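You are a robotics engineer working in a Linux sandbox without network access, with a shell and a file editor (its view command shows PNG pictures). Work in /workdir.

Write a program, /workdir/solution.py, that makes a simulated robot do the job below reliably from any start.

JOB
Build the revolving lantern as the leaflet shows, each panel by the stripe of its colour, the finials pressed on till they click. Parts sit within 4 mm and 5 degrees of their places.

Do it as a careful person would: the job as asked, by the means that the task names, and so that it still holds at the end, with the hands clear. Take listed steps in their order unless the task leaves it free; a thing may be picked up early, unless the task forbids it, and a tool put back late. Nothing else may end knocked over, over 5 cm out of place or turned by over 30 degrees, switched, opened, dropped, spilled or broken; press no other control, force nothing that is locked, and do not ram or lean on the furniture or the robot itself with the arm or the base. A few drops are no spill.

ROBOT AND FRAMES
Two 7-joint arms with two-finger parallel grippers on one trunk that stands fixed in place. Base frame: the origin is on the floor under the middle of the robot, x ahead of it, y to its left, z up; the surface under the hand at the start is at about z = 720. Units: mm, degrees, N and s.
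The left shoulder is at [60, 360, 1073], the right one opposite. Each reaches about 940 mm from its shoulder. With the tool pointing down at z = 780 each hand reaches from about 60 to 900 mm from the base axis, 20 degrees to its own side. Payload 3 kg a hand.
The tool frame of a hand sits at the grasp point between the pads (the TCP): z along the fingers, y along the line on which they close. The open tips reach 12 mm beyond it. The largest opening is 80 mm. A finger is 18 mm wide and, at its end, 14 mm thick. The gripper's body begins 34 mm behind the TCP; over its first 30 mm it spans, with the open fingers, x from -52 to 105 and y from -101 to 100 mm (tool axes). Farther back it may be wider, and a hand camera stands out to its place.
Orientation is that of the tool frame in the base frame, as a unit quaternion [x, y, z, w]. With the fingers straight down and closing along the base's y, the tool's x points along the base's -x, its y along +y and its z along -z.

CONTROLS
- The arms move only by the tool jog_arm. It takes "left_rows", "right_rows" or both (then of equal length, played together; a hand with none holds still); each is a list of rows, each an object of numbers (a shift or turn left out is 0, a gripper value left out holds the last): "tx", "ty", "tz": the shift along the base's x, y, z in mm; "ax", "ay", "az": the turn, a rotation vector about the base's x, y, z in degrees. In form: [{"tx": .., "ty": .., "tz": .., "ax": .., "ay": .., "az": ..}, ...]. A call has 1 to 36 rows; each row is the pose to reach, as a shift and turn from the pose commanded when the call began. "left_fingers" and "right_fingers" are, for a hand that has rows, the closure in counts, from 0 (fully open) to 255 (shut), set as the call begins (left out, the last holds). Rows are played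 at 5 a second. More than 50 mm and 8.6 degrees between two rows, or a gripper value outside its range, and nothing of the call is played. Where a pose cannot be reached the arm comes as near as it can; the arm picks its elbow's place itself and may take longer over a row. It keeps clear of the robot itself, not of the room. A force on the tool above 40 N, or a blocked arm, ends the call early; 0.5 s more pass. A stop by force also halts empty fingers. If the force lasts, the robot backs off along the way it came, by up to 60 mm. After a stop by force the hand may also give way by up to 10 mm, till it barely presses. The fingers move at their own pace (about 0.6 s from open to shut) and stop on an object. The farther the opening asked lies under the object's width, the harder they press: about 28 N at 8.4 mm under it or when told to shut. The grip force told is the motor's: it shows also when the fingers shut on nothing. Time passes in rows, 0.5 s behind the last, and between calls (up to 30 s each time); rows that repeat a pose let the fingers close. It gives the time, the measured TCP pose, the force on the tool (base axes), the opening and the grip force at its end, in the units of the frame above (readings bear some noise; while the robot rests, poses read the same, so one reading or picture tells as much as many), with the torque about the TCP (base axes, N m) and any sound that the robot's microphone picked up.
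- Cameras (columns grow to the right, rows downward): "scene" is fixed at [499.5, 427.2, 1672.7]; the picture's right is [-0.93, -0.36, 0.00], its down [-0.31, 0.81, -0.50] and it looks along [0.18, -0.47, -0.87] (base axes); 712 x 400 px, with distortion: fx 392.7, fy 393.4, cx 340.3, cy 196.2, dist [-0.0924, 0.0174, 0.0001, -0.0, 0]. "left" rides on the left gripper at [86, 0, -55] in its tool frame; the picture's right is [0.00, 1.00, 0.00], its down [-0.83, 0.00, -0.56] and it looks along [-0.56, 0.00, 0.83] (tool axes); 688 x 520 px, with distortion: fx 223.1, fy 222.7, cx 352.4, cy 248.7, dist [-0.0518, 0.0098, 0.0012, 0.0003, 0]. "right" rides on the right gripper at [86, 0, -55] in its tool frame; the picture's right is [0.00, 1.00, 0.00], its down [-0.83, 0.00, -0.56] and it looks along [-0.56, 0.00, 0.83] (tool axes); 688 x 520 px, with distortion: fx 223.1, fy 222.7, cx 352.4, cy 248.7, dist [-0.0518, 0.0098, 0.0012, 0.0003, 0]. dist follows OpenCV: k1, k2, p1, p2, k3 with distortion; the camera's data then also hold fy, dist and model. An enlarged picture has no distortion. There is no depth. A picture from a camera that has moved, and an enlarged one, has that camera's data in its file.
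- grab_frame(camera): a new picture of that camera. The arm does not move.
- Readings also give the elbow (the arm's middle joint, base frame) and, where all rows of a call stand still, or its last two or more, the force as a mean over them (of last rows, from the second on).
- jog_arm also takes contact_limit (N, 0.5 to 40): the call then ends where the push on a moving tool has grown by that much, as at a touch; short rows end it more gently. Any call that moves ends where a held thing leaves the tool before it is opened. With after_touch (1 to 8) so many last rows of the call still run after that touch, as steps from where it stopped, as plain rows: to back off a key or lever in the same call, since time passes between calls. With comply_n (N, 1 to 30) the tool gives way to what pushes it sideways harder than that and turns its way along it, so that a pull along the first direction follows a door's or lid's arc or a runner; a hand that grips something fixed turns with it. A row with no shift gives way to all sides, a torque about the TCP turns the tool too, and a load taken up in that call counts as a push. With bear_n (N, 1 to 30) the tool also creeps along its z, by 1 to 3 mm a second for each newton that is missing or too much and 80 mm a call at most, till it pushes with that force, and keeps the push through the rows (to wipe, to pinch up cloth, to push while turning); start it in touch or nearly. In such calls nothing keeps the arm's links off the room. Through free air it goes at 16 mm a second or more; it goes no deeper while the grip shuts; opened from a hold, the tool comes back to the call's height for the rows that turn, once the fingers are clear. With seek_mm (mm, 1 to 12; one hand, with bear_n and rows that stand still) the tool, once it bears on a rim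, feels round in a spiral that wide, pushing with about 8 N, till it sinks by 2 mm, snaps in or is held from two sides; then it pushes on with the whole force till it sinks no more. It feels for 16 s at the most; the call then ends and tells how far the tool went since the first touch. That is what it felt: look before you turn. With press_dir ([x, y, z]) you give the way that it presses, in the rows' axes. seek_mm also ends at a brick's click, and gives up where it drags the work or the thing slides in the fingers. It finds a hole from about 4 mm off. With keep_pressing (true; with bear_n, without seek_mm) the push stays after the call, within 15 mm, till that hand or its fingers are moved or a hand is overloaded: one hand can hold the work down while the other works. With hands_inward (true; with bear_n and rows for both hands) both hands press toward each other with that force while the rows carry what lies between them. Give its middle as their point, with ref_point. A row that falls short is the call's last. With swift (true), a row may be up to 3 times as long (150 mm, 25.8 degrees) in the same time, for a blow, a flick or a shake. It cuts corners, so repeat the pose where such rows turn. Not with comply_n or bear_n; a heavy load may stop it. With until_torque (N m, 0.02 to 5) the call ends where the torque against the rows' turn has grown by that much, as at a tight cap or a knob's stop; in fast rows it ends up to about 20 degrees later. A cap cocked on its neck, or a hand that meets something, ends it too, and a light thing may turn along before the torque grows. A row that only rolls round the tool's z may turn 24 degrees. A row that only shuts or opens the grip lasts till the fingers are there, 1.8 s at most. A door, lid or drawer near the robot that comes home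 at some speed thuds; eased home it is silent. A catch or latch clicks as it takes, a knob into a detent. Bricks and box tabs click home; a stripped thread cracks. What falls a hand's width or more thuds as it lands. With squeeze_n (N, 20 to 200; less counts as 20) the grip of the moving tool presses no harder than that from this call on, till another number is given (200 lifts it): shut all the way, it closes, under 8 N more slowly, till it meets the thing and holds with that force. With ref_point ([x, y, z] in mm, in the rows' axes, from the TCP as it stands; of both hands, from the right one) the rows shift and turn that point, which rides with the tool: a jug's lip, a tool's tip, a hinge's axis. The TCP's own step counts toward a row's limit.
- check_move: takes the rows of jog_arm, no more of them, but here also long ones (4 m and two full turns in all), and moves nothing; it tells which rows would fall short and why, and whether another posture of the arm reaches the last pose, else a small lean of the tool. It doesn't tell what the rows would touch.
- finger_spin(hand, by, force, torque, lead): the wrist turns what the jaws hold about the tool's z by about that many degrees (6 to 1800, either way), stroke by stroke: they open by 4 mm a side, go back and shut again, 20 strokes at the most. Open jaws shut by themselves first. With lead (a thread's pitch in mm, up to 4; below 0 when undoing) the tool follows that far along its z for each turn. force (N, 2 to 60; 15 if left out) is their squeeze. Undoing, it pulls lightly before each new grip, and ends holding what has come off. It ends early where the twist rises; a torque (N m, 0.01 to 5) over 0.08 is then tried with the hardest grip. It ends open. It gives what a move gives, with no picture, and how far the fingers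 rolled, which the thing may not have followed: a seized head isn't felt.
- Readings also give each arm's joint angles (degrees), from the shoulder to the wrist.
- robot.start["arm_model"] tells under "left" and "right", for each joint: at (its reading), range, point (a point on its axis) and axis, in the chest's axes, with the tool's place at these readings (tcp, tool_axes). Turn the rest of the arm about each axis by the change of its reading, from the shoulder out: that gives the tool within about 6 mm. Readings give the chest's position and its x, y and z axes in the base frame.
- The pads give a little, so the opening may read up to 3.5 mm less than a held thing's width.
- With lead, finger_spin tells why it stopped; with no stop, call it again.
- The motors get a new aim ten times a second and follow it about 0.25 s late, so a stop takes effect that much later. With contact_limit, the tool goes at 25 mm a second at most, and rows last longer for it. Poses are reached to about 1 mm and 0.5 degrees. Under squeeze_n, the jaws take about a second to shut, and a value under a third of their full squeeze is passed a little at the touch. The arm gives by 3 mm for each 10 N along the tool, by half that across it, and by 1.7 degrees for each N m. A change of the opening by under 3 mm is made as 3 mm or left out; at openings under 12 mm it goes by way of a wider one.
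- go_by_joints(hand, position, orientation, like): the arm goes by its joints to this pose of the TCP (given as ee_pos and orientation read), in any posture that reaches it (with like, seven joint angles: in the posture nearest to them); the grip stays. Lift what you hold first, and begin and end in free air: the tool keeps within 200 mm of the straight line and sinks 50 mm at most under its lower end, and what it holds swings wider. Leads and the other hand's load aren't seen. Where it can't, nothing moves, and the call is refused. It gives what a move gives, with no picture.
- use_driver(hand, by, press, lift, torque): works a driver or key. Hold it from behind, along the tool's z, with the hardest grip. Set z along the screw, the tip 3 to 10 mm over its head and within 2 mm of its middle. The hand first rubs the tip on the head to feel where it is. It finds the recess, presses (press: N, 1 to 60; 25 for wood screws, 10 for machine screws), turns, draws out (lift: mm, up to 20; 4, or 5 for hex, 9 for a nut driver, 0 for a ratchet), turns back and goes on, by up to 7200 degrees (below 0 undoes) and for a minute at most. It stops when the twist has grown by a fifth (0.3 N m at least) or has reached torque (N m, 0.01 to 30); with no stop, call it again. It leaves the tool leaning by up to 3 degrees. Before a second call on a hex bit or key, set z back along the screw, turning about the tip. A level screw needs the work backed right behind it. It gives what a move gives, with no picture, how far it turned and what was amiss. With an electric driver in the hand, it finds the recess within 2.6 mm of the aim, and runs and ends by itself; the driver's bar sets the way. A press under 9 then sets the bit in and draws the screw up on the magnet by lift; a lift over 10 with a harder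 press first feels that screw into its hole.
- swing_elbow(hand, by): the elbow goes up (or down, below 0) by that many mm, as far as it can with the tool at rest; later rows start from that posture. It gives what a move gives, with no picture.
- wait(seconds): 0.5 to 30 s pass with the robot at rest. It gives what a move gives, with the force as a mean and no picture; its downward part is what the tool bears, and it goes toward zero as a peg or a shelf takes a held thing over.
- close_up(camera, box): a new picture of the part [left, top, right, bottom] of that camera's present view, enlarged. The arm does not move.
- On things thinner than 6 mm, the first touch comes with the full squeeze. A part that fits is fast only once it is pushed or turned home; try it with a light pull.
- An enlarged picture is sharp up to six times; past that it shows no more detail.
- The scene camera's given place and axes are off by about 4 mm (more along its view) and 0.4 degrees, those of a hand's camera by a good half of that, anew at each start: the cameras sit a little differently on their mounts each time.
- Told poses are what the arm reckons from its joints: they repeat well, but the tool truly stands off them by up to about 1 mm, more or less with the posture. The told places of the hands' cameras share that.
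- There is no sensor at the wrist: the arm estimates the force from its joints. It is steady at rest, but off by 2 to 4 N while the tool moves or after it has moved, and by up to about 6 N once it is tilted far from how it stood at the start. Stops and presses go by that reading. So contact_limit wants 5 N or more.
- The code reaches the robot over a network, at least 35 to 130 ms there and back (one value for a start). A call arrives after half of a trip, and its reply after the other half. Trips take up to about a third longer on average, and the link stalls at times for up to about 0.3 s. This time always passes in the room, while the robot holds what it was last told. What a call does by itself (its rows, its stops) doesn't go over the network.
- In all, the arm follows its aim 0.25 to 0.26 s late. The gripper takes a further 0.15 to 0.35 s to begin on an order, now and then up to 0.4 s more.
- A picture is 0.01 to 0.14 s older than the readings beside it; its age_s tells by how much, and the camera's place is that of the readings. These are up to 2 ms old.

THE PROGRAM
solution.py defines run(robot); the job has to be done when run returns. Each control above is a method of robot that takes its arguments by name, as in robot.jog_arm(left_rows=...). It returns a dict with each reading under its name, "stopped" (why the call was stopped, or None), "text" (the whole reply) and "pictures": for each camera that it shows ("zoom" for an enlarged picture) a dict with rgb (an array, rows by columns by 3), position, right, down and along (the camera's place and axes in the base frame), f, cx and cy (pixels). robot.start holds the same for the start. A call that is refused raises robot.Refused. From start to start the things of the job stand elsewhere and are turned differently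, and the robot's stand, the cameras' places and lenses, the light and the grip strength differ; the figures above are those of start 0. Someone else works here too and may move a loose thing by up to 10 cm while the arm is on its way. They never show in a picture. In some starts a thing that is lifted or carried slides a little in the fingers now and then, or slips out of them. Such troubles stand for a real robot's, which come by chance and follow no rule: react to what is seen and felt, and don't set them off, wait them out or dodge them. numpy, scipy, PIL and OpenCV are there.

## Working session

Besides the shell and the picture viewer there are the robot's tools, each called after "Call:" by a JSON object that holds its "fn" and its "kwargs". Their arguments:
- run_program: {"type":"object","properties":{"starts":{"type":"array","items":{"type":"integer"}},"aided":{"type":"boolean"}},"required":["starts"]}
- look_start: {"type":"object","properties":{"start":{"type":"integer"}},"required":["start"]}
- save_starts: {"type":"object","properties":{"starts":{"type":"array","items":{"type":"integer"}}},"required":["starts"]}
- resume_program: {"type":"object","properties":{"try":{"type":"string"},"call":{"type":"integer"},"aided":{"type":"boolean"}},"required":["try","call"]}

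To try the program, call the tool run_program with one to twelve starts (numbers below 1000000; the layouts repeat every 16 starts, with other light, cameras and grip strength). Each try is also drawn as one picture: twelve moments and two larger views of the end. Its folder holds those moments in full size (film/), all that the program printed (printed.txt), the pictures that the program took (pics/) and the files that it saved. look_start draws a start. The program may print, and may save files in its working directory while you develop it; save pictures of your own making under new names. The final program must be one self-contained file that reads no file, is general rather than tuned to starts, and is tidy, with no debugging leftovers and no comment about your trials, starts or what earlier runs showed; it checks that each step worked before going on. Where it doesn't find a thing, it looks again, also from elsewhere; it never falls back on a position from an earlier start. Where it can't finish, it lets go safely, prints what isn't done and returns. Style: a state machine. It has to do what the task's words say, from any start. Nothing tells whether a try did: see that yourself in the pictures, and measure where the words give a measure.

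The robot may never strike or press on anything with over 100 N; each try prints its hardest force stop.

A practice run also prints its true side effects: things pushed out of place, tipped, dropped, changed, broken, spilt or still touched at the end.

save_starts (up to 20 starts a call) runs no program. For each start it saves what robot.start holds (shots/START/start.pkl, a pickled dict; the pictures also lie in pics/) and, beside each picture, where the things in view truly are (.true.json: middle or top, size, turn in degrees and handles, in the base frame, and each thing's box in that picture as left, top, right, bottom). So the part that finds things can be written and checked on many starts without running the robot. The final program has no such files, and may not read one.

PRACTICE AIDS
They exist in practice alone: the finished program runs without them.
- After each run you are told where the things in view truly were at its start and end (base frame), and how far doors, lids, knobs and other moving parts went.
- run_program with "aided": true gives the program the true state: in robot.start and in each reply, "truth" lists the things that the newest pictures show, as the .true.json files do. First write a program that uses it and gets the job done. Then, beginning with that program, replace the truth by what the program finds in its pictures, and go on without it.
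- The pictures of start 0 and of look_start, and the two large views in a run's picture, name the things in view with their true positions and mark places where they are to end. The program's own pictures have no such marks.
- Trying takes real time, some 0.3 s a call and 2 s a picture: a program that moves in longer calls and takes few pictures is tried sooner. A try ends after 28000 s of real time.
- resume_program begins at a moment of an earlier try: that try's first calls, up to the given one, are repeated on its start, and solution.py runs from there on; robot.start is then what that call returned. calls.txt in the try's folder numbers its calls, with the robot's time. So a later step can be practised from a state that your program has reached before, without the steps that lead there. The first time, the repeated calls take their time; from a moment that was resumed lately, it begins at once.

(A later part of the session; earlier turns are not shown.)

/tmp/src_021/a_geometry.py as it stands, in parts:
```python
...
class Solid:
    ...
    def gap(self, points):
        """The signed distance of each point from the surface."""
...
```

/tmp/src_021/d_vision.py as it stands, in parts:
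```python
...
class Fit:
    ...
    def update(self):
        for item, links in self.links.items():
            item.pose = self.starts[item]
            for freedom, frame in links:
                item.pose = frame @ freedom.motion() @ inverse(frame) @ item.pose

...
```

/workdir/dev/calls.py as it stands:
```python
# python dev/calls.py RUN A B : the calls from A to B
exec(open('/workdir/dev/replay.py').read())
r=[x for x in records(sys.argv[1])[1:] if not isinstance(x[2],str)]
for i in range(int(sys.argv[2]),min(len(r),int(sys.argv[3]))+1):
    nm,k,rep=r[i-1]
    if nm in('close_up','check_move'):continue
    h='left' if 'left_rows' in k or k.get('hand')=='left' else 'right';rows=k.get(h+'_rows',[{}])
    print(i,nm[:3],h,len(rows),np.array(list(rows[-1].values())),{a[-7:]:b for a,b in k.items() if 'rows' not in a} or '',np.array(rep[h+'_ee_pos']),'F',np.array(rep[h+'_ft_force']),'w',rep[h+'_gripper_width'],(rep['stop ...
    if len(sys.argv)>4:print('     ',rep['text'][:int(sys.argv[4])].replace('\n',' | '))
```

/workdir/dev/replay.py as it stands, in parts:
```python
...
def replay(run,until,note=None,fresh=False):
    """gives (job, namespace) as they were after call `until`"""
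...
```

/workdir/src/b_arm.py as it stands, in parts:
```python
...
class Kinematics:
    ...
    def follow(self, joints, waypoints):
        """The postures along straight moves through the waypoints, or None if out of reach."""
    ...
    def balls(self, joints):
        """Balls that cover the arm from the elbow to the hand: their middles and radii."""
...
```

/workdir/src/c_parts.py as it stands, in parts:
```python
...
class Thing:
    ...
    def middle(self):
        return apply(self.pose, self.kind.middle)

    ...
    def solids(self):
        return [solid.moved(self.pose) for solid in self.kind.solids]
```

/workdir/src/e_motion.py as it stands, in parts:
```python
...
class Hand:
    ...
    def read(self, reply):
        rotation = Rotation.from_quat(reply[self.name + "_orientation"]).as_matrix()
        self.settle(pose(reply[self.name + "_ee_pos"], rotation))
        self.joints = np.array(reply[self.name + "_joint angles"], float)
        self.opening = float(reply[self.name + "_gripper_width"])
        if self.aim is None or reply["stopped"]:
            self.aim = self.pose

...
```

View /workdir/runs/022_start51/film.png

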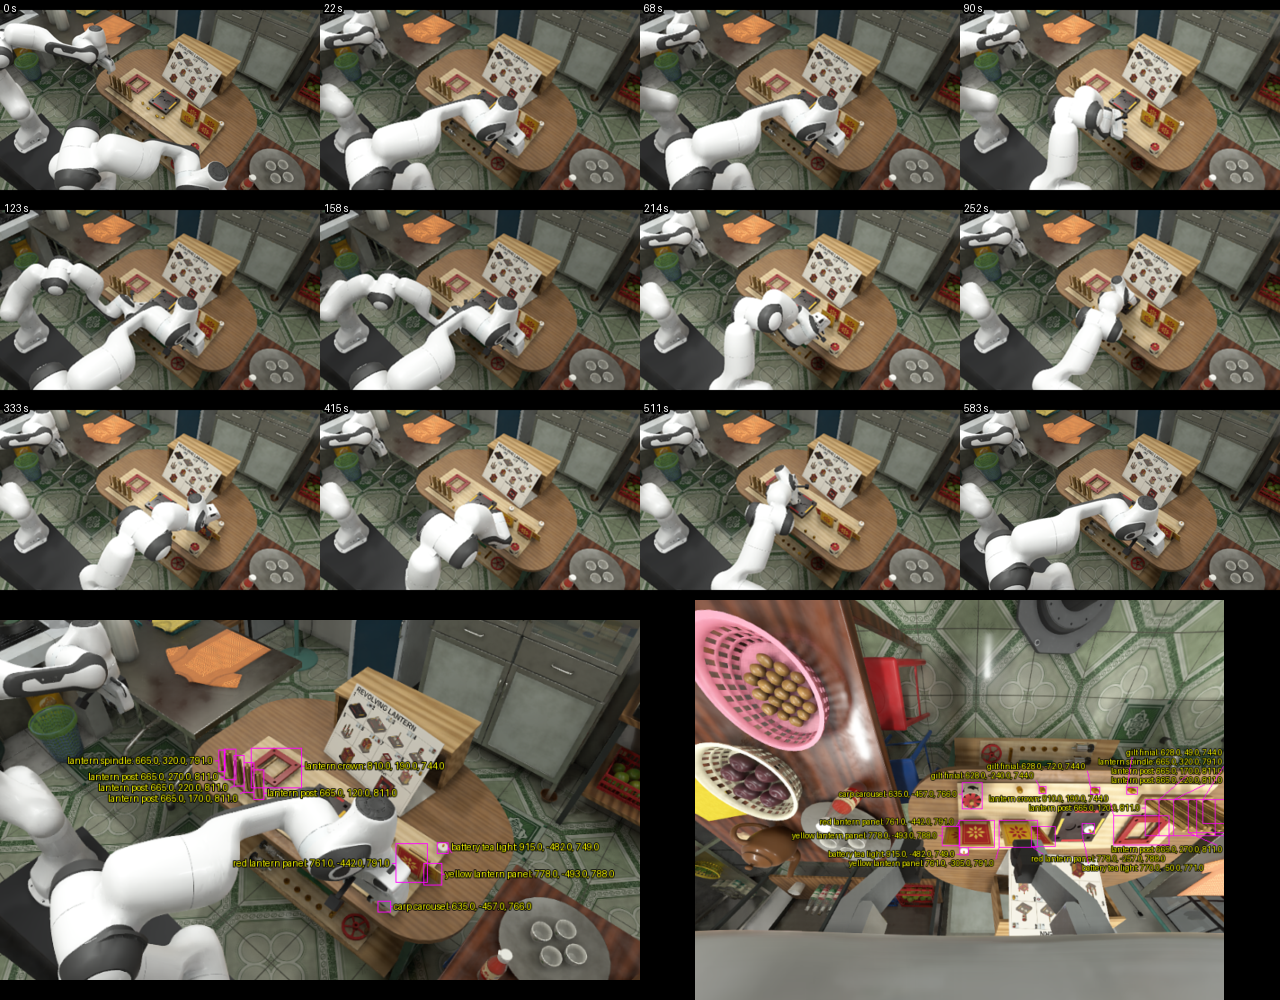

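```bash
cd /workdir && python dev/calls.py 022_start51 205 210 700; cat src/h_skills.py
```

```text
206 jog right 5 [ 36.4 101.1 -90.4  -1.7  -4.7 -14. ] {'fingers': 92} [ 910.9 -480.1  792.6] F [1.7 0.2 0.9] w 51.3  
      time_s: 573.1 | left_ee_pos: [420.3, 469.6, 1119.9] | left_orientation: [0.001, 1.0, 0.0, 0.001] | left_ft_force: [-1.3, 0.0, 1.6] | left_ft_torque: [-0.01, 0.09, 0.14] | left_gripper_width: 33.5 | left_gripper_force: 0.1 | left_joint angles: [4.0, -34.3, -18.0, 142.8, -10.6, 70.4, -7.5] | left_elbow: [-51.1, 392.9, 1378.1] | right_ee_pos: [910.9, -480.1, 792.6] | right_orientation: [0.959, -0.187, 0.21, 0.045] | right_ft_force: [1.7, 0.2, 0.9] | right_ft_torque: [0.14, 0.12, 0.08] | right_gripper_width: 51.3 | right_gripper_force: 0.1 | right_joint angles: [-17.1, 76.3, 20.1, 46.2, -37.7, 38.3, -148.4] | right_elbow: [379.0, -428.1, 1073.2] | right joints allow a turn about the tool's z of: [290.0, -60.0] | chest position: [-
208 jog right 7 [ -0.6  -0.6 -39.6   0.3  -0.1  -0. ] {'t_limit': 8.0} [ 912.3 -481.8  759.5] F [-1.1  2.   0.6] w 51.3  
      time_s: 575.7 | left_ee_pos: [419.8, 469.8, 1120.0] | left_orientation: [0.001, 1.0, 0.0, 0.001] | left_ft_force: [-1.1, -0.4, 1.7] | left_ft_torque: [0.05, 0.12, 0.11] | left_gripper_width: 33.5 | left_gripper_force: 0.1 | left_joint angles: [4.0, -34.3, -18.0, 142.8, -10.7, 70.4, -7.5] | left_elbow: [-51.1, 392.9, 1378.1] | right_ee_pos: [912.3, -481.8, 759.5] | right_orientation: [0.958, -0.187, 0.214, 0.043] | right_ft_force: [-1.1, 2.0, 0.6] | right_ft_torque: [-0.14, -0.09, 0.06] | right_gripper_width: 51.3 | right_gripper_force: 0.1 | right_joint angles: [-15.4, 83.4, 19.7, 37.7, -36.6, 38.4, -150.3] | right_elbow: [379.1, -419.0, 1032.0] | right joints allow a turn about the tool's z of: [290.0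, -60.0] | the right fore
209 jog right 25 [-492.3   11.8  360.5   34.5   -6.9 -154.5]  [ 417.8 -469.1 1113.5] F [1.4 0.4 1. ] w 51.3  
      time_s: 581.5 | left_ee_pos: [420.3, 469.5, 1119.9] | left_orientation: [0.001, 1.0, 0.0, 0.001] | left_ft_force: [-1.2, 0.8, 1.0] | left_ft_torque: [0.04, 0.26, 0.02] | left_gripper_width: 33.5 | left_gripper_force: 0.0 | left_joint angles: [4.0, -34.3, -17.9, 142.8, -10.6, 70.4, -7.5] | left_elbow: [-51.1, 392.9, 1378.1] | right_ee_pos: [417.8, -469.1, 1113.5] | right_orientation: [-0.001, 1.0, 0.003, 0.003] | right_ft_force: [1.4, 0.4, 1.0] | right_ft_torque: [-0.02, -0.03, 0.1] | right_gripper_width: 51.3 | right_gripper_force: 0.0 | right_joint angles: [-30.2, -33.6, 11.3, 144.2, 7.1, 68.7, -23.4] | right_elbow: [-24.9, -292.0, 1380.9] | right joints allow a turn about the tool's z of: [190.0, -250.0] | the right forearm 
210 jog right 2 [ 2.2 -0.9  6.5 -0.3  0.3 -0.1]  [ 420.2 -470.1 1120.5] F [ 0.5 -1.6 -0.5] w 51.3  
      time_s: 582.5 | left_ee_pos: [420.2, 469.6, 1119.9] | left_orientation: [0.001, 1.0, 0.0, 0.001] | left_ft_force: [-1.3, 0.6, 0.7] | left_ft_torque: [0.06, 0.26, 0.01] | left_gripper_width: 33.5 | left_gripper_force: 0.1 | left_joint angles: [4.0, -34.3, -18.0, 142.8, -10.7, 70.4, -7.5] | left_elbow: [-51.1, 392.9, 1378.1] | right_ee_pos: [420.2, -470.1, 1120.5] | right_orientation: [0.003, 1.0, -0.001, 0.0] | right_ft_force: [0.5, -1.6, -0.5] | right_ft_torque: [0.17, -0.13, 0.09] | right_gripper_width: 51.3 | right_gripper_force: 0.1 | right_joint angles: [-30.4, -33.2, 11.5, 142.8, 6.6, 70.0, -22.7] | right_elbow: [-23.0, -291.9, 1382.0] | right joints allow a turn about the tool's z of: [190.0, -250.0] | chest position: [-
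# ----------------------------------------------------------------------------------------------
# Skills: gripping, measuring a held part against its seat, steering it, and letting go.
# ----------------------------------------------------------------------------------------------
TOUCH = 7.0                # N; the push at which a guarded move ends
GIVE = 4.5                 # how far short of its aim a light touch at the end leaves the tool
PRESS = 33.0               # N; the most that a finial is pressed with
PRESS_TRAVEL = 16.0        # beyond the touch; the arm gives by so much under a firm push
PLACE_SHIFT, PLACE_TURN = 4.0, 5.0


class Builder(Planner):
    """The planner, the lantern's seats and the single moves of the work."""

    def __init__(self, robot):
        super().__init__(robot)
        self.seats = lantern_seats()

    def lantern(self):
        return [self.base] + [seat.thing for seat in self.seats if seat.thing]

    def loose(self, kind):
        return [thing for thing in self.every(kind) if thing not in self.lantern()]

    def set_fingers(self, hand, opening):
        self.play(hand, [hand.aim], opening)

    def grip(self, hand, thing, grip, tool):
        """Comes down on a thing with open fingers and closes them on it."""
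        above, opening = shifted(tool, 14 * rising(tool)), hand.opening
        self.glide(hand, [above, tool], step=8.0, contact_limit=TOUCH + 1)
        if distance(hand.pose, tool) > GIVE:
            raise Trouble(f"the fingers met something on the way to a {thing.kind.name}")
        self.set_fingers(hand, 0.0)
        self.note("grip", thing, width=hand.opening, off=hand.pose[:3, 3] - tool[:3, 3])  #dev
        if not max(0.5, grip.width - 6) < hand.opening < grip.width + 2:
            self.set_fingers(hand, opening)
            raise Trouble(f"the fingers didn't close on a {thing.kind.name}")
        hand.load, hand.hold, hand.grip_width = thing, inverse(grip.tool), hand.opening
        thing.views, thing.support, thing.sunk, thing.is_aside = [], None, 0.0, False

    def rise(self, hand, by, way=None):
        """Lifts the hand, and tells whether nothing has held it back."""
        target = shifted(hand.aim, by * (rising(hand.aim) if way is None else way))
        return not self.glide(hand, [target], step=8.0, rest=0, contact_limit=2 * TOUCH)["stopped"]

    def let_go(self, hand, opening):
        self.set_fingers(hand, opening)
        hand.load = hand.hold = None
        self.rise(hand, PICK_RISE)

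    def post_watcher(self, hand, points, lowest):
        """Brings the other hand to look at the points along the fingers' closing line.

        It leaves room for the hand to go down to the lowest pose. Gives the hands that see them."""
        watcher, path = self.other(hand), hand.arm.follow(hand.joints, [lowest])
        keep_off = hand.solids(margin=ARM_MARGIN)
        keep_off += hand.solids(lowest, path[-1], ARM_MARGIN) if path is not None else []
        top = shifted(hand.pose, 25 * UP)
        keep_off += hand.gripper(top) + [CAMERA_BODY.moved(top)] + hand.load.solids()
        aslant = 45 if hand.load.kind is FINIAL else 0

        def leaves_room():
            nearer = 8 * unit((watcher.pose - hand.pose)[:3, 3] * (1, 1, 0))
            return self.has_room(hand, shifted(lowest, nearer - PRESS_TRAVEL * UP))

        if self.face(watcher, points, heading(hand.pose[:3, 1]) + aslant, 35, 230, alone=False,
                     suits=leaves_room, period=180 - 2 * aslant, keep_off=keep_off,
                     hidden_by=self.solids(hand.load) + hand.solids()):
            return [hand, watcher]
        self.travel(watcher, watcher.home, alone=False)
        return [hand]

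    def gauge(self, thing, seat, lookers, holder=None):
        """Measures a part and the lantern around its seat in the same pictures.

        The lantern is placed as the first of the lookers reckons it. Gives the part's quality."""
        near = [guide.thing for guide in seat.guides] + self.every(CROWN) * (seat.kind is FINIAL)
        mouth = apply(seat.entry(self.base.pose), seat.kind.skin * (1, 1, 0))
        views = [self.picture(hand, np.vstack([mouth, thing.skin()]), 34) for hand in lookers]
        before, frame = self.base.pose, pose(mouth.mean(0))
        fit = Fit(views, [thing, self.base] + near, self.solids(thing, self.base, *near))
        whole = fit.free([self.base] + near + [thing] * (holder is None), (1.2, 1.2, 0.6, 0.1, 0.1, 0.5), frame)
        plays = [fit.free([other], (0.3, 0.3, 0.3, 0.7, 0.7, 1.0 if other.kind is CROWN else 2.0))
                 for other in near]
        fit.search(whole, 3.0, [self.base] + near, views[:1])
        for view in views[1:]:
            fit.search(fit.free([view], (1.3, 1.3, 1.3, 0.08, 0.08, 0.08), frame), 4.0, [self.base] + near, [view])
        for other, play in zip(near, plays):
            fit.search(play, 4.0, [other])
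        if holder:
            play, pitch = 1.5 if thing.kind.is_round else 0.6, min(2.5, thing.kind.radius / 15)
            own = fit.free([thing], (2.0, 1.0, 2.0, min(play, pitch), pitch, play), holder.pose)
        else:
            own = fit.free([thing], (1.5, 1.5, 1.5, 1.5, 1.5, 2.0), pose(thing.middle()))
        fit.search(own, 5.0, [thing])
        fit.refine()
        quality = fit.quality(thing)
        if quality < GOOD_FIT + 0.1:
            quality = fit.start_over(own, thing, (4, 1, 5, 1.5, 10, 1.5) if holder else (5, 5, 5, 4, 4, 4))
        for other in self.lantern():
            if other not in fit.things:
                other.pose = self.base.pose @ inverse(before) @ other.pose
        frame_quality = max(fit.quality(other) for other in [self.base] + near)
        self.note("gauge", thing, views=views, things=fit.things, q=quality, fq=frame_quality, own=own.value, whole=whole.value[[0, 1, 2, 5]])  #dev
        if frame_quality < GOOD_FIT:
            raise LanternMoved("the lantern isn't where it was")
        if holder:
            holder.hold = inverse(holder.pose) @ thing.pose
        return quality

    def find_lantern(self):
        """Finds the base anew, and takes it that the parts on it have moved along."""
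        before, parts = self.base.pose, self.lantern()[1:]
        hand = min(self.hands, key=lambda hand: (hand.load is not None, abs(hand.arm.shoulder[1] - before[1, 3])))
        top = self.region((-80, 80), (-80, 80), BASE_HEIGHT)
        views = self.tour([(hand, [top], azimuth, 45, 300) for azimuth in (180, 180 - 55 * hand.arm.side)])
        if not views or self.measure(self.base, views, (4, 4, 0.3, 0.05, 0.05, 2), (14.0, 5.0)) < GOOD_FIT:
            self.base.pose = before
            self.seek(self.base)
        self.base.pose, self.base.in_doubt = BASE.twin(self.base.pose, before), False
        for part in parts:
            part.pose = self.base.pose @ inverse(before) @ part.pose

    def steer(self, hand, goal, **options):
        """Brings the held part to a pose, turning it only if its tilt or yaw is truly off."""
        thing = hand.load
        goal = thing.kind.twin(goal, thing.pose)
        if angle_between(goal, thing.pose) > 0.55:
            target = goal @ inverse(thing.pose) @ hand.aim
        else:
            target = shifted(hand.aim, goal[:3, 3] - thing.pose[:3, 3])
        return self.glide(hand, [target], **options)

    def slide(self, hand, position, **options):
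        """Shifts the held part's origin to a position without turning it."""
        return self.glide(hand, [shifted(hand.aim, position - hand.load.pose[:3, 3])], **options)

    def push_down(self, hand, by):
        """Presses down by so much at most, and tells whether a click has been heard."""
        self.glide(hand, [shifted(hand.aim, -by * UP)], step=1.5, rest=2, contact_limit=PRESS)
        return "snap" in self.heard or "click" in self.heard

    def depth_in(self, thing, seat):
        """How far the highest point of a part's underside is past its seat's entry."""
        underside = apply(thing.pose, thing.kind.skin * (1, 1, 0))
        return seat.entry(self.base.pose)[2, 3] - underside[:, 2].max()

    def misfit(self, seat, thing):
        """How far a part is from its place: in mm at its middle, and in degrees."""
        place = seat.kind.twin(self.base.pose @ seat.local, thing.pose)
        return (float(np.linalg.norm(apply(place, seat.kind.middle) - thing.middle())),
                angle_between(place, thing.pose))
```

```bash
cd /workdir && python dev/calls.py 022_start51 208 208 2500 | tr '|' '\n' | tail -12; sed -n 60,156p src/b_arm.py
```

```text
 right_ee_pos: [912.3, -481.8, 759.5] 
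 right_orientation: [0.958, -0.187, 0.214, 0.043] 
 right_ft_force: [-1.1, 2.0, 0.6] 
 right_ft_torque: [-0.14, -0.09, 0.06] 
 right_gripper_width: 51.3 
 right_gripper_force: 0.1 
 right_joint angles: [-15.4, 83.4, 19.7, 37.7, -36.6, 38.4, -150.3] 
 right_elbow: [379.1, -419.0, 1032.0] 
 right joints allow a turn about the tool's z of: [290.0, -60.0] 
 the right forearm leant on something, up to 16 N 
 chest position: [-0.5, 0.2, 1073.2] 
 chest axes: [[1.0, 0.0, 0.0004], [0.0, 1.0, -0.0002], [-0.0004, 0.0002, 1.0]]
            rotation = rotation @ (np.eye(3) + np.sin(angle) * cross
                                   + (1 - np.cos(angle)) * (cross @ cross))
            shift = points[-1] - rotation @ self.points[i]
        moved = np.tile(np.eye(4), (len(angles), 1, 1))
        moved[:, :3, :3], moved[:, :3, 3] = rotation, shift
        return moved @ self.tool, np.stack(points, 1), np.stack(axes, 1)

    def slack(self, tools):
        """How much farther the arm could stretch at tool poses, at best."""
        way = tools[..., :3, 3] - WRIST_BACK * tools[..., :3, 2] - self.shoulder
        along = (way * tools[..., :3, 2]).sum(-1)
        across = np.sqrt(np.maximum((way * way).sum(-1) - along ** 2, 0.0))
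        return WRIST_REACH - np.hypot(along, across - WRIST_ASIDE)

    def within_reach(self, tool):
        """The tool pose, drawn level towards the shoulder as far as the reach needs."""
        for _ in range(6):
            inward = unit((self.shoulder - tool[:3, 3]) * (1, 1, 0))
            tool = shifted(tool, inward * max(0.0, 6.0 - self.slack(tool)))
        return tool

    def solve(self, targets, seeds, rounds=40, settle=0.0):
        """Joints for each target from its seed, and whether the target is reached.

        With settle, the spare joint motion leads the elbow up and away from the joints' ends."""
        joints, scale = np.array(seeds, float), 300.0
        low, high = self.limits[:, 0] + 4, self.limits[:, 1] - 4
        low[3] = 33.0
        at_end = (joints <= low) | (joints >= high)
        for count in range(rounds + 1):
            tools, points, axes = self.forward(joints)
            twist = targets[:, :3, :3] @ tools[:, :3, :3].transpose(0, 2, 1)
            twist = Rotation.from_matrix(twist).as_rotvec()
            error = np.c_[(targets[:, :3, 3] - tools[:, :3, 3]) / scale, twist]
            size = np.linalg.norm(error, axis=1)
            if count == rounds or (not settle and size.max() < 5e-4):
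                return joints, size < 4e-3
            jacobian = np.concatenate(
                [np.cross(axes, tools[:, None, :3, 3] - points) / scale, axes], 2)
            outward = np.einsum("nji,ni->nj", jacobian, error)
            jacobian[at_end & np.where(outward > 0, joints >= high, joints <= low)] = 0.0
            pull = np.zeros_like(joints)
            if settle and count < rounds - 8:
                pull = -settle * ((joints - (low + high) / 2) / (high - low) * 2) ** 5
                pull[:, 2] -= 0.3 * settle * np.radians(joints[:, 2])
            error *= np.minimum(1, 0.5 / (size + 1e-9))[:, None]
            error -= np.einsum("nji,nj->ni", jacobian, pull)
            gram = jacobian.transpose(0, 2, 1) @ jacobian + 1e-3 * np.eye(6)
            step = (jacobian @ np.linalg.solve(gram, error[..., None]))[..., 0] + pull
            step *= np.minimum(1, 0.5 / (np.abs(step).max(1) + 1e-9))[:, None]
            joints = np.clip(joints + np.degrees(step), low, high)

    def postures(self, target, near=None):
        """The distinct comfortable postures that reach a tool pose."""
        swing = -self.side * heading(target[:3, 3] - self.shoulder)
        seeds = [(swing, 40, 0, 85, wrist, bend, last) for last in (-150, -45, 60)
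                 for wrist, bend in ((0, 45), (80, 40), (-80, 40), (0, -10))]
        seeds = ([] if near is None else [near]) + seeds
        joints, reached = self.solve(np.tile(target, (len(seeds), 1, 1)), seeds, settle=0.6)
        found = []
        for posture in joints[reached]:
            upright = abs(posture[2]) < 75 and posture[1] > -45
            if upright and all(np.abs(posture - other).max() > 25 for other in found):
                found.append(posture)
        return found

    def follow(self, joints, waypoints):
        """The postures along straight moves through the waypoints, or None if out of reach."""
        path, start = [np.array(joints, float)], self.forward(joints)[0][0]
        for end in waypoints:
            steps = max(1, math.ceil(max(distance(start, end) / 30, angle_between(start, end) / 8)))
            for step in range(1, steps + 1):
                joints, reached = self.solve(between(start, end, step / steps)[None], path[-1:], 12)
                if not reached[0] or np.abs(joints[0] - path[-1]).max() > 30:
                    return None
                path.append(joints[0])
            start = end

    def balls(self, joints):
        """Balls that cover the arm from the elbow to the hand: their middles and radii."""
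        tools, points, axes = self.forward(joints)
        wrist, elbow, across = points[:, 4], points[:, 3], -axes[:, 5]
        back = axes[:, 4] * np.sign(((elbow - wrist) * axes[:, 4]).sum(1))[:, None]
        along = tools[:, :3, 2]
        neck = tools[:, :3, 3] - WRIST_BACK * along
        rods = [(neck - 50 * along, neck + 50 * along, 47, 5), (neck - 8 * across, wrist, 50, 4),
                (wrist - 8 * across, wrist + 80 * across, 52, 4),
                (wrist + 90 * across + 50 * back, wrist + 70 * across + 160 * back, 42, 4),
                (wrist + 40 * across + 190 * back, wrist + 240 * back, 58, 2),
                (wrist + 290 * back, elbow, 75, 3)]
        middles = [a + (b - a) * share for a, b, _, count in rods
                   for share in np.linspace(0, 1, count)]
        radii = [radius for _, _, radius, count in rods for _ in range(count)]
        return np.stack(middles, 1), np.array(radii, float)
```

```bash
cd /workdir && cat src/e_motion.py
```

```text
# ----------------------------------------------------------------------------------------------
# The robot among the things: clearance, routes, moves and pictures.
# ----------------------------------------------------------------------------------------------
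FULL_OPENING = 80.0
ROUTE_CLEARANCE = 16.0
ROW_SHIFT, ROW_TURN, MOST_ROWS = 45.0, 7.8, 36
SAFE_HEIGHTS = (0, 860, 900, 940, 980, 1020, 1060, 1100, 1160)
ARM_MARGIN = 35.0          # by which the robot keeps its arms farther apart than their shapes need
CROWDED = "other arm"      # in a reply that tells why a row falls short


class Trouble(Exception):
    """A step didn't work as meant."""
    weight = 1


class NoWay(Trouble):
    """A hand can't get to where it is wanted."""


class Slipped(Trouble):
    """A thing has left the fingers."""


class Lost(Trouble):
    """A thing isn't to be found."""
    weight = 3


class Stuck(Trouble):
    """No hand can bring a part to its place."""
    weight = 3


class LanternMoved(Trouble):
    """The base isn't where it was believed to be."""


class Hand:
    """An arm with its gripper and its camera."""

    def __init__(self, start, name):
        self.name, self.arm = name, Kinematics(start, name)
        self.load = None               # the thing that it holds
        self.hold = None               # that thing's pose in the tool frame
        self.grip_width = 0.0          # the opening when it took that thing
        self.aim = None                # the pose commanded, which rows count from
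        self.read(start)
        self.lens = start["pictures"][name]
        self.mount = inverse(self.pose) @ camera_pose(self.lens)
        self.mount_error, self.board_colour = np.eye(4), BOARD_COLOUR
        self.home = pose((420, self.arm.side * 470, 1120), TOOL_DOWN)

    def read(self, reply):
        rotation = Rotation.from_quat(reply[self.name + "_orientation"]).as_matrix()
        self.settle(pose(reply[self.name + "_ee_pos"], rotation))
        self.joints = np.array(reply[self.name + "_joint angles"], float)
        self.opening = float(reply[self.name + "_gripper_width"])
        if self.aim is None or reply["stopped"]:
            self.aim = self.pose

    def aimed_at(self, target):
        """Notes a command; the arm always rests within its dead band of the pose commanded."""
        off = max(distance(self.pose, target) / 0.9, angle_between(self.pose, target) / 0.6)
        self.aim = target if off <= 1 else between(self.pose, target, 0 if off > 3 else 1 / off)

    def settle(self, tool):
        self.pose = tool
        if self.load:
            self.load.pose = tool @ self.hold

    def holds(self):
        """Whether the fingers are still as far apart as when they took their load."""
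        return self.opening > self.grip_width - min(4.0, 0.6 * self.grip_width)

    def gripper(self, tool):
        return [solid.moved(tool) for solid in PALM[:3] + finger_solids(self.opening)]

    def solids(self, tool=None, joints=None, margin=0.0):
        """The hand and the arm with a margin, as they stand or at another pose."""
        tool, joints = (self.pose, self.joints) if tool is None else (tool, joints)
        middles, radii = self.arm.balls(joints)
        return self.gripper(tool) + [solid.moved(tool) for solid in PALM[3:] + [CAMERA_BODY]] + [
            Solid(pose(middle), (radius, radius, 0.8 * radius), True)
            for middle, radius in zip(middles[0], radii + margin)]


def paced(poses, steps):
    """Poses one row apart along a path, no farther than the step that each stretch allows."""
    times = [0.0]
    for a, b, step in zip(poses, poses[1:], steps):
        shift, spin = distance(a, b), angle_between(a, b)
        times.append(times[-1] + max((shift + 1.5 * spin) / step, shift / ROW_SHIFT,
                                     spin / ROW_TURN, 1e-6))
    places = np.interp(np.linspace(0, times[-1], math.ceil(times[-1]) + 1)[1:],
                       times, np.arange(len(poses)))
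    stretches = np.minimum(places.astype(int), len(poses) - 2)
    return [between(poses[i], poses[i + 1], place - i) for i, place in zip(stretches, places)]


def row_to(target, start):
    spin = turn_vector(target[:3, :3] @ start[:3, :3].T)
    values = np.r_[target[:3, 3] - start[:3, 3], spin].round(3).tolist()
    return dict(zip(("tx", "ty", "tz", "ax", "ay", "az"), values))


def counts(opening):
    return int(round(255 * (1 - np.clip(opening / FULL_OPENING, 0, 1))))


class Cell:
    """The robot and the things that it knows of."""

    def __init__(self, robot):
        self.robot = robot
        self.left, self.right = self.hands = [Hand(robot.start, name) for name in ("left", "right")]
        self.things = []
        self.unexplored = []           # solids around what hasn't been looked at yet
        self.heard = ""

    def call(self, control, **arguments):
        try:
            reply = getattr(self.robot, control)(**arguments)
        except self.robot.Refused as refusal:
            raise Trouble(f"{control} was refused: {refusal}") from refusal
        self.heard += str(reply.get("heard") or "")
        for hand in self.hands:
            if hand.name + "_ee_pos" in reply:
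                hand.read(reply)
        return reply

    def other(self, hand):
        return self.right if hand is self.left else self.left

    def solids(self, *without):
        return [TABLE] + [solid for thing in self.things if thing not in without
                          for solid in thing.solids()]

    def play(self, hand, poses, opening=None, **options):
        """Leads the tool through poses, one to a row, and gives the last call's reply."""
        if opening is not None:
            options[hand.name + "_fingers"] = counts(opening)
        while True:
            near = itertools.takewhile(lambda target: angle_between(target, hand.aim) < 170, poses[:MOST_ROWS])
            rows = [row_to(target, hand.aim) for target in near]
            reply = self.call("jog_arm", **{hand.name + "_rows": rows}, **options)
            reached, poses = poses[len(rows) - 1], poses[len(rows):]
            if not reply["stopped"]:
                hand.aimed_at(reached)
            if hand.load and opening is None and not hand.holds():
                raise Slipped(f"a {hand.load.kind.name} has slipped out of the fingers")
            if CROWDED in reply["text"] and distance(hand.pose, reached) > 2:
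                raise NoWay("the arms are in each other's way")
            if reply["stopped"] or not poses or distance(hand.pose, reached) > 4:
                return reply

    def glide(self, hand, waypoints, step=15.0, rest=1, **options):
        """Moves straight from waypoint to waypoint."""
        poses = [row for a, b in zip([hand.aim] + waypoints, waypoints)
                 for row in paced([a, b], [step])]
        return self.play(hand, poses + poses[-1:] * rest, **options)

    def clearances(self, hand, joints, opening, solids):
        """The room around the hand, its load and its arm, at each posture of a path."""
        skin = [PALM_SKIN[::2], finger_skin(opening)[::2], finger_skin(hand.opening)[1::2]]
        skin = np.vstack(skin + ([apply(hand.hold, hand.load.kind.skin)] if hand.load else []))
        middles, radii = hand.arm.balls(joints)
        for tool, balls in zip(hand.arm.forward(joints)[0], middles):
            yield min(least_gap(apply(tool, skin), solids), least_gap(balls, solids, radii))

    def exits(self, hand, tool, joints, height, aside, opening, solids):
        """Clear ways from a pose, first aside and then up to a height, as postures and their room."""
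        rise, first = max(0.0, height - tool[2, 3]), shifted(tool, aside)
        for back in (0.0, 0.5) if rise else (0.0,):
            top = hand.arm.within_reach(shifted(first, rise * (UP - back * tool[:3, 2] * (1, 1, 0))))
            path = hand.arm.follow(joints, [first] * any(aside) + ([top] if rise else []))
            if path is not None:
                room = list(self.clearances(hand, path, opening, solids))
                if min(room) > min(room[0], 8.0) - 2:
                    yield path, room

    def route(self, hand, target, posture, opening, solids):
        """The rows of a clear way to the target in that posture, or None."""
        lowest, afar = min(hand.pose[2, 3], target[2, 3]), distance(hand.pose, target) > 70
        heights = [height for height in SAFE_HEIGHTS
                   if height > lowest or (height == 0 and (lowest >= SAFE_HEIGHTS[1] or not afar))]
        outward, ways_in = np.array((0, hand.arm.side, 0)), {}
        asides = 0 * outward, 130 * outward, -110 * hand.pose[:3, 2], 130 * outward - (130, 0, 0)
        for aside, height in itertools.product(asides, heights):
            if height not in ways_in:
                ways_in[height] = list(self.exits(hand, target, posture, height, asides[0], opening, solids))
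            for (up, first), (down, last) in itertools.product(
                    self.exits(hand, hand.pose, hand.joints, height, aside, opening, solids), ways_in[height]):
                count = math.ceil(np.abs(down[-1] - up[-1]) @ (8, 8, 6, 6, 2, 3, 1.5) / 30) + 1
                joints = np.vstack([up, np.linspace(up[-1], down[-1], count + 1)[1:-1], down[::-1]])
                tools = [hand.aim, *hand.arm.forward(joints)[0][1:-1], target]
                done = np.cumsum([0] + [distance(a, b) + angle_between(a, b)
                                        for a, b in zip(tools, tools[1:])])
                needed = np.minimum(first[0] + 0.15 * done, last[0] + 0.15 * (done[-1] - done))
                across, room = slice(len(up), -len(down)), list(first)
                for gap, need in zip(self.clearances(hand, joints[across], opening, solids), needed[across]):
                    if gap < min(need, ROUTE_CLEARANCE) - 2:
                        break
                    room.append(gap)
                else:
                    room = np.maximum(room + last[::-1], 0.0)
                    return paced(tools, 12 + 1.2 * np.minimum(room[:-1], room[1:]))
        return None

    def travel(self, hand, target, posture=None, opening=None, alone=True):
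        """Goes to the target by a clear way, if need be by way of home. Alone: the other goes home."""
        other = self.other(hand)
        if alone:
            self.withdraw(other)
        width = hand.opening if opening is None else opening
        for _ in range(4):
            postures = hand.arm.postures(target, hand.joints) if posture is None else [posture]
            if not postures:
                break
            goal = min(postures, key=lambda joints: np.abs(joints - hand.joints).sum())
            apart = next(self.clearances(hand, hand.joints[None], width, other.solids()))
            solids = self.solids(hand.load) + self.unexplored
            solids += other.solids(margin=np.clip(apart - 10, 0, ARM_MARGIN))
            rows = self.route(hand, target, goal, width, solids)
            if rows:
                reply = self.play(hand, rows + rows[-1:], opening)
                if reply["stopped"]:
                    raise Trouble(f"the {hand.name} hand was stopped: {reply['stopped']}")
                self.raise_elbow(hand, goal)
                if distance(hand.pose, target) < 3 and angle_between(hand.pose, target) < 2:
                    return
            elif alone and target is not hand.home and distance(hand.pose, hand.home) > 10:
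                self.travel(hand, hand.home)
            else:
                break
        raise NoWay(f"the {hand.name} hand finds no way to {target[:3, 3].round()}")

    def raise_elbow(self, hand, posture):
        """Brings the elbow back up if the arm has let it sink below that of the posture meant."""
        meant, found = hand.arm.forward([posture, hand.joints])[1][:, 3, 2]
        if meant - found > 20:
            self.call("swing_elbow", hand=hand.name, by=float(meant - found))
            self.note("elbow", by=float(meant - found), left=float(meant - hand.arm.forward(hand.joints)[1][0, 3, 2]))  #dev

    def withdraw(self, hand):
        """Takes a hand home; if the other one bars the way, that one goes home first."""
        if distance(hand.pose, hand.home) < 10:
            return
        try:
            self.travel(hand, hand.home, alone=False)
        except NoWay:
            for one in (self.other(hand), hand):
                self.travel(one, one.home, alone=False)

    def has_room(self, hand, target):
        """Whether the robot would let a hand go straight to a pose past the other arm."""
        rows = [row_to(between(hand.aim, target, share), hand.aim) for share in (0.2, 0.6, 1.0)]
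        return CROWDED not in self.call("check_move", **{hand.name + "_rows": rows})["text"]

    def picture(self, hand, points, margin=10.0):
        """An enlarged picture from a hand's camera that shows the points and a margin around."""
        lens, local = hand.lens, apply(inverse(hand.pose @ hand.mount), np.atleast_2d(points))
        depth = np.maximum(local[:, 2], 10.0)
        flat = np.clip(local[:, :2] / depth[:, None], -1.8, 1.8)
        square = (flat ** 2).sum(1, keepdims=True)
        flat *= 1 + lens["dist"][0] * square + lens["dist"][1] * square ** 2
        pixels = flat * lens["f"] + (lens["cx"], lens["cy"])
        size = np.array(lens["rgb"].shape[1::-1], float)
        border = (margin * lens["f"] / depth)[:, None]
        low, high = np.clip((pixels - border).min(0), 0, size), np.clip((pixels + border).max(0), 0, size)
        span = size * max(((high - low) / size).max(), 1 / 6)
        corner = np.clip((low + high - span) / 2, 0, size - span)
        reply = self.call("close_up", camera=hand.name,
                          box=np.r_[corner, corner + span].round().astype(int).tolist())
        blockers = hand.gripper(hand.pose) + self.other(hand).solids()
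        return View(reply["pictures"]["zoom"], hand, blockers)

    def viewpoints(self, hand, points, azimuth, elevation, reach, spin=None, period=360.0,
                   keep_off=(), hidden_by=None):
        """Tool poses and postures from which the camera sees the points, the best first.

        It is wanted at that azimuth (within the period), elevation and reach from them."""
        points = np.atleast_2d(points)
        target = points.mean(0)
        outward = heading(target - hand.arm.shoulder)
        turns = np.array([tool_rotation(outward + swing, lean, roll)
                          for swing in (-50, -25, 0, 25, 50) for lean in (0, 20, 40, 60)
                          for roll in ((-90, 0, 90, 180) if spin is None else (spin,))])
        eyes = [target + turn((0, 0, around)) @ turn((0, -up, 0)) @ (far, 0, 0)
                for around in azimuth + np.arange(0, 360, 22.5)
                for up in (elevation - 15, elevation, elevation + 15)
                for far in (0.8 * reach, reach, 1.25 * reach, 1.6 * reach)]
        tools = np.tile(np.eye(4), (len(eyes), len(turns), 1, 1))
        tools[..., :3, :3] = turns
        tools[..., :3, 3] = np.array(eyes)[:, None] - turns @ hand.mount[:3, 3]
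        tools = np.vstack([hand.aim[None], tools.reshape(-1, 4, 4)])
        cameras = tools @ hand.mount
        ways = cameras[:, :3, 3] - target
        local = (points - cameras[:, None, :3, 3]) @ cameras[:, :3, :3]
        aside, under = np.degrees(np.arctan2(local[..., :2].transpose(2, 0, 1), local[..., 2]))
        framing = ((aside / 45) ** 6 + ((under + 15) / 32) ** 6).mean(1)
        far = np.linalg.norm(ways, axis=1)
        around = wrapped(np.degrees(np.arctan2(ways[:, 1], ways[:, 0])) - azimuth, period)
        up = np.degrees(np.arcsin(ways[:, 2] / far))
        cost = ((around * np.cos(np.radians(elevation)) / 22) ** 2 + ((up - elevation) / 18) ** 2
                + (np.log(far / reach) / 0.3) ** 2 + framing
                + angles_from(hand.pose[:3, :3], tools) / 150 + 1.5)
        cost[0] += -1.5 if spin is None else np.inf
        cost[(hand.arm.slack(tools) < 5) | (framing > 12)] = np.inf
        solids = self.solids(hand.load) + self.unexplored + list(keep_off)
        hidden_by = self.solids(hand.load) if hidden_by is None else hidden_by
        waiting = [(cost[i], False, i) for i in np.argsort(cost)[:500] if np.isfinite(cost[i])]
        while waiting:
            total, rated, i = heapq.heappop(waiting)
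            if not rated:
                blocked = hidden(cameras[i][:3, 3], points, hidden_by + hand.gripper(tools[i]), -0.6)
                heapq.heappush(waiting, (total + 12 * blocked.mean(), True, i))
            elif least_gap(apply(tools[i], PALM_SKIN[::3]), solids) >= 20:
                for posture in hand.arm.postures(tools[i], hand.joints) if i else [hand.joints]:
                    if next(self.clearances(hand, posture[None], hand.opening, solids)) > 20:
                        yield tools[i], posture
                        break

    def face(self, hand, points, *wishes, alone=True, suits=lambda: True, **more):
        """Brings a hand's camera to a good view of the points that suits; tells whether it could."""
        for tool, posture in itertools.islice(self.viewpoints(hand, points, *wishes, **more), 8):
            try:
                if distance(tool, hand.aim) > 0:
                    self.travel(hand, tool, posture, alone=alone)
            except NoWay:
                continue
            if suits():
                return True
        return False
```

```bash
cd /workdir && cat dev/replay.py dev/state.py dev/resume.py dev/hooks.py
```

```text
import os;os.environ['OMP_NUM_THREADS']=os.environ['OPENBLAS_NUM_THREADS']='1'
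import pickle,glob,sys,time,json,cv2,numpy as np
np.set_printoptions(suppress=True,precision=1,linewidth=200)
class Stop(BaseException):pass
def records(run):
    f=open(f'/workdir/runs/{run}/replies.pkl','rb');out=[]
    try:
        while True:out.append(pickle.load(f))
    except EOFError:return out
class Replay:
    class Refused(Exception):pass
    def __init__(s,run,until):
        s.run=run;r=records(run);s.start=r[0];s.rec=r[1:];s.i=0;s.n=0;s.until=until;s.t=0;s.files=sorted(glob.glob(f'/workdir/runs/{run}/pics/*_zoom.png'),key=lambda f:int(f.split('/')[-1].split('_')[0]))
        k=sum(x[0]=='close_up' and not isinstance(x[2],str) for x in s.rec);s.files=s.files[len(s.files)-k:]
    def __getattr__(s,name):
        def f(**k):
            if s.n>=s.until or s.i>=len(s.rec):raise Stop()
            nm,kk,reply=s.rec[s.i];s.i+=1
            if nm!=name:print('diverged at',s.n,nm,name);raise Stop()
            if isinstance(reply,str):raise s.Refused(reply)
            s.n+=1
            if name=='close_up':reply['pictures']['zoom']['rgb']=cv2.imread(s.files.pop(0))[...,::-1].copy()
            return reply
        return f
def replay(run,until,note=None,fresh=False):
    """gives (job, namespace) as they were after call `until`"""
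    src=open(f'/workdir/runs/{run}/solution.py').read();src=src[:src.index('import pickle as _pk')]
    if fresh:src=''.join(open(f).read() for f in sorted(glob.glob('/workdir/src/*.py')))
    G={};exec(compile(src,'sol','exec'),G);G['print']=lambda *a:None
    if note:G['Scene'].note=note
    full=open(f'/workdir/runs/{run}/solution.py').read()
    if '\nKINDS=' in full:exec(full[full.index('\nKINDS='):],G)
    sp=f'/workdir/runs/{run}/state.pkl'
    if os.path.exists(sp):
        G['_pk']=pickle;exec(open('/workdir/dev/resume.py').read().replace('/workdir/state.pkl',sp).replace("_pk.dump(st,open('state.pkl','wb'))","pass"),G)
    job=G['Job'](Replay(run,until))
    try:job.run()
    except Stop:pass
    return job,G
# python dev/state.py RUN CALL : saves the job's state after that call to /workdir/state.pkl
exec(open('/workdir/dev/replay.py').read())
run,n=sys.argv[1],int(sys.argv[2])
job,G=replay(run,n)
T=job.things
st=dict(start=job.robot.start,things=[(t.kind.name,t.pose,T.index(t.support) if t.support else None) for t in T],
 seats=[T.index(s.thing) if s.thing else None for s in job.seats],origin=job.origin,site=job.site,
 hands=[(h.mount_error,h.board_colour,h.aim) for h in job.hands],n=n,last=job.robot.rec[job.robot.i-1][2])
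st['last']['pictures']={}
pickle.dump(st,open('/workdir/state.pkl','wb'));print('saved',run,n,[t.kind.name for t in job.lantern()])

_Job=Job
def Job(robot):
    st=_pk.load(open('/workdir/state.pkl','rb'));_pk.dump(st,open('state.pkl','wb'));now=robot.start;robot.start=st['start'];robot.n=st['n']
    job=_Job(robot);K={k.name:k for k in list(globals().values()) if isinstance(k,Kind)}
    job.things=T=[Thing(K[n],p) for n,p,_ in st['things']]
    for t,(_,_,s) in zip(T,st['things']):t.support=None if s is None else T[s]
    for seat,i in zip(job.seats,st['seats']):seat.thing=None if i is None else T[i]
    job.base,job.board=job.every(BASE)[0],job.every(BOARD)[0];job.origin,job.site=st['origin'],st['site']
    for h,(m,c,a) in zip(job.hands,st['hands']):h.read(now if h.name+'_ee_pos' in now else st['last']);h.mount_error,h.board_colour,h.aim=m,c,a
    job.first=job.choose
    return job


import pickle as _pk, time as _tm, os as _os
np.set_printoptions(suppress=True, precision=1, linewidth=250)
def _overlay(view,things,solids):
    im=view.rgb.copy()
    for t in things:
        if t.kind.edges is None:continue
        tr=Trace(view,t,solids,1.0)
        if not tr.count:continue
        off,cl=tr.match(1.0);g=cl*np.exp(-.5*off**2/(.35**2+tr.grain**2))
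        for p,q in zip(view.project(tr.points)[0],g): cv2.circle(im,(int(p[0]*16),int(p[1]*16)),24,(0,255,0) if q>.4 else (0,80,255),-1,cv2.LINE_AA,4)
    return im
class _Logged:
    def __init__(s,r): s.r=r;s.start=r.start;s.Refused=r.Refused;s.n=0;s.f=open('replies.pkl','wb');_pk.dump(r.start,s.f);s.t=0
    def __getattr__(s,name):
        def f(**k):
            try: reply=getattr(s.r,name)(**k)
            except s.r.Refused as e:
                _pk.dump((name,k,str(e)),s.f);raise
            s.n+=1;s.t=reply.get('time_s',s.t)
            slim=dict(reply);slim['pictures']={c:{a:b for a,b in p.items() if a!='rgb'} for c,p in reply.get('pictures',{}).items()}
            _pk.dump((name,k,slim),s.f);s.f.flush()
            if reply.get('stopped') or reply.get('heard'): _LOG.write('   #%d %s stopped=%.70s heard=%s\n'%(s.n,name,reply.get('stopped'),reply.get('heard')))
            return reply
        return f
_LOG=None
def _note(self,what,thing=None,views=(),things=None,plan=None,reply=None,**k):
    n=getattr(self.robot,'n',0);B=self.origin[:3,3] if self.origin is not None else 0
    if what=='state':
        if k['name'] in('recover','unblock','finish','push_back'):_LOG.write('#%d %s\n'%(n,k['name']))
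        return
    out=['#%d'%n,what]
    if thing is not None and what in('task','find','found','aside','around'): out+=[thing.kind.name,thing.middle()-B,'tilt %.0f'%tilt_of(thing.pose)]
    if plan: out+=[plan.hand.name,'c%.1f'%plan.cost,'to',plan.place.frame[:3,3]-B,'tilt %.0f'%tilt_of(plan.place.frame),'z',plan.pick.tool[:3,2]*10,plan.place.tool[:3,2]*10,'t=%.0f real=%.0f cpu=%.0f'%(self.robot.t,_tm.time()-_T0,_tm.process_time())]
    for a,b in k.items(): out+=[a,'%.2f'%b if isinstance(b,float) else b]
    if reply is not None: out+=['F',np.array(reply[self.task.hand.name+'_ft_force'])]
    _LOG.write(' '.join(map(str,out))+'\n');_LOG.flush()
    if views:
        _os.makedirs('ov',exist_ok=True)
        cv2.imwrite('ov/%03d_%s.jpg'%(n,what),np.hstack([cv2.resize(_overlay(v,things or [thing],self.solids()+thing.solids()),(800,600),interpolation=cv2.INTER_AREA) for v in views])[...,::-1])
Scene.note=_note
def run(robot):
    global _LOG,_T0
    _LOG=open('log.txt','w');_T0=_tm.time();_p=print
    globals()['print']=lambda *a:(_p(*a),_LOG.write('#%d PRINT %s\n'%(job.robot.n,' '.join(map(str,a)))),_LOG.flush())
    job=Job(_Logged(robot));job.run();_LOG.write('end t=%.0f real=%.0f cpu=%.0f\n'%(job.robot.t,_tm.time()-_T0,_tm.process_time()));_LOG.close()
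```

```bash
cd /workdir && cat > /tmp/q1.py <<'EOF'
exec(open('/workdir/dev/replay.py').read())
J,G=replay('022_start51',208);globals().update(G)
h=J.right;P=J.task.pick
print('plan posture',P.posture,'actual',h.joints)
path=h.arm.follow(P.posture,[P.tool]);print('planned end',path[-1])
for nm,j in(('plan',path[-1]),('actual',h.joints)):
    m,r=h.arm.balls(j[None]);print(nm)
    for t in J.things:
        g=np.min([s.gap(m[0])-r for s in t.solids()],0)
        if g.min()<25:print('  ',t.kind.name,t.middle(),g.argmin(),g.min(),m[0][g.argmin()],r[g.argmin()])
D=dict(start=J.robot.start,things=[(t.kind.name,t.pose,J.things.index(t.support) if t.support else None) for t in J.things],seats=[J.things.index(s.thing) if s.thing else None for s in J.seats],origin=J.origin,site=J.site)
pickle.dump(D,open('/tmp/st51.pkl','wb'))
EOF
timeout 575 python /tmp/q1.py
```

```text
(no output)
```

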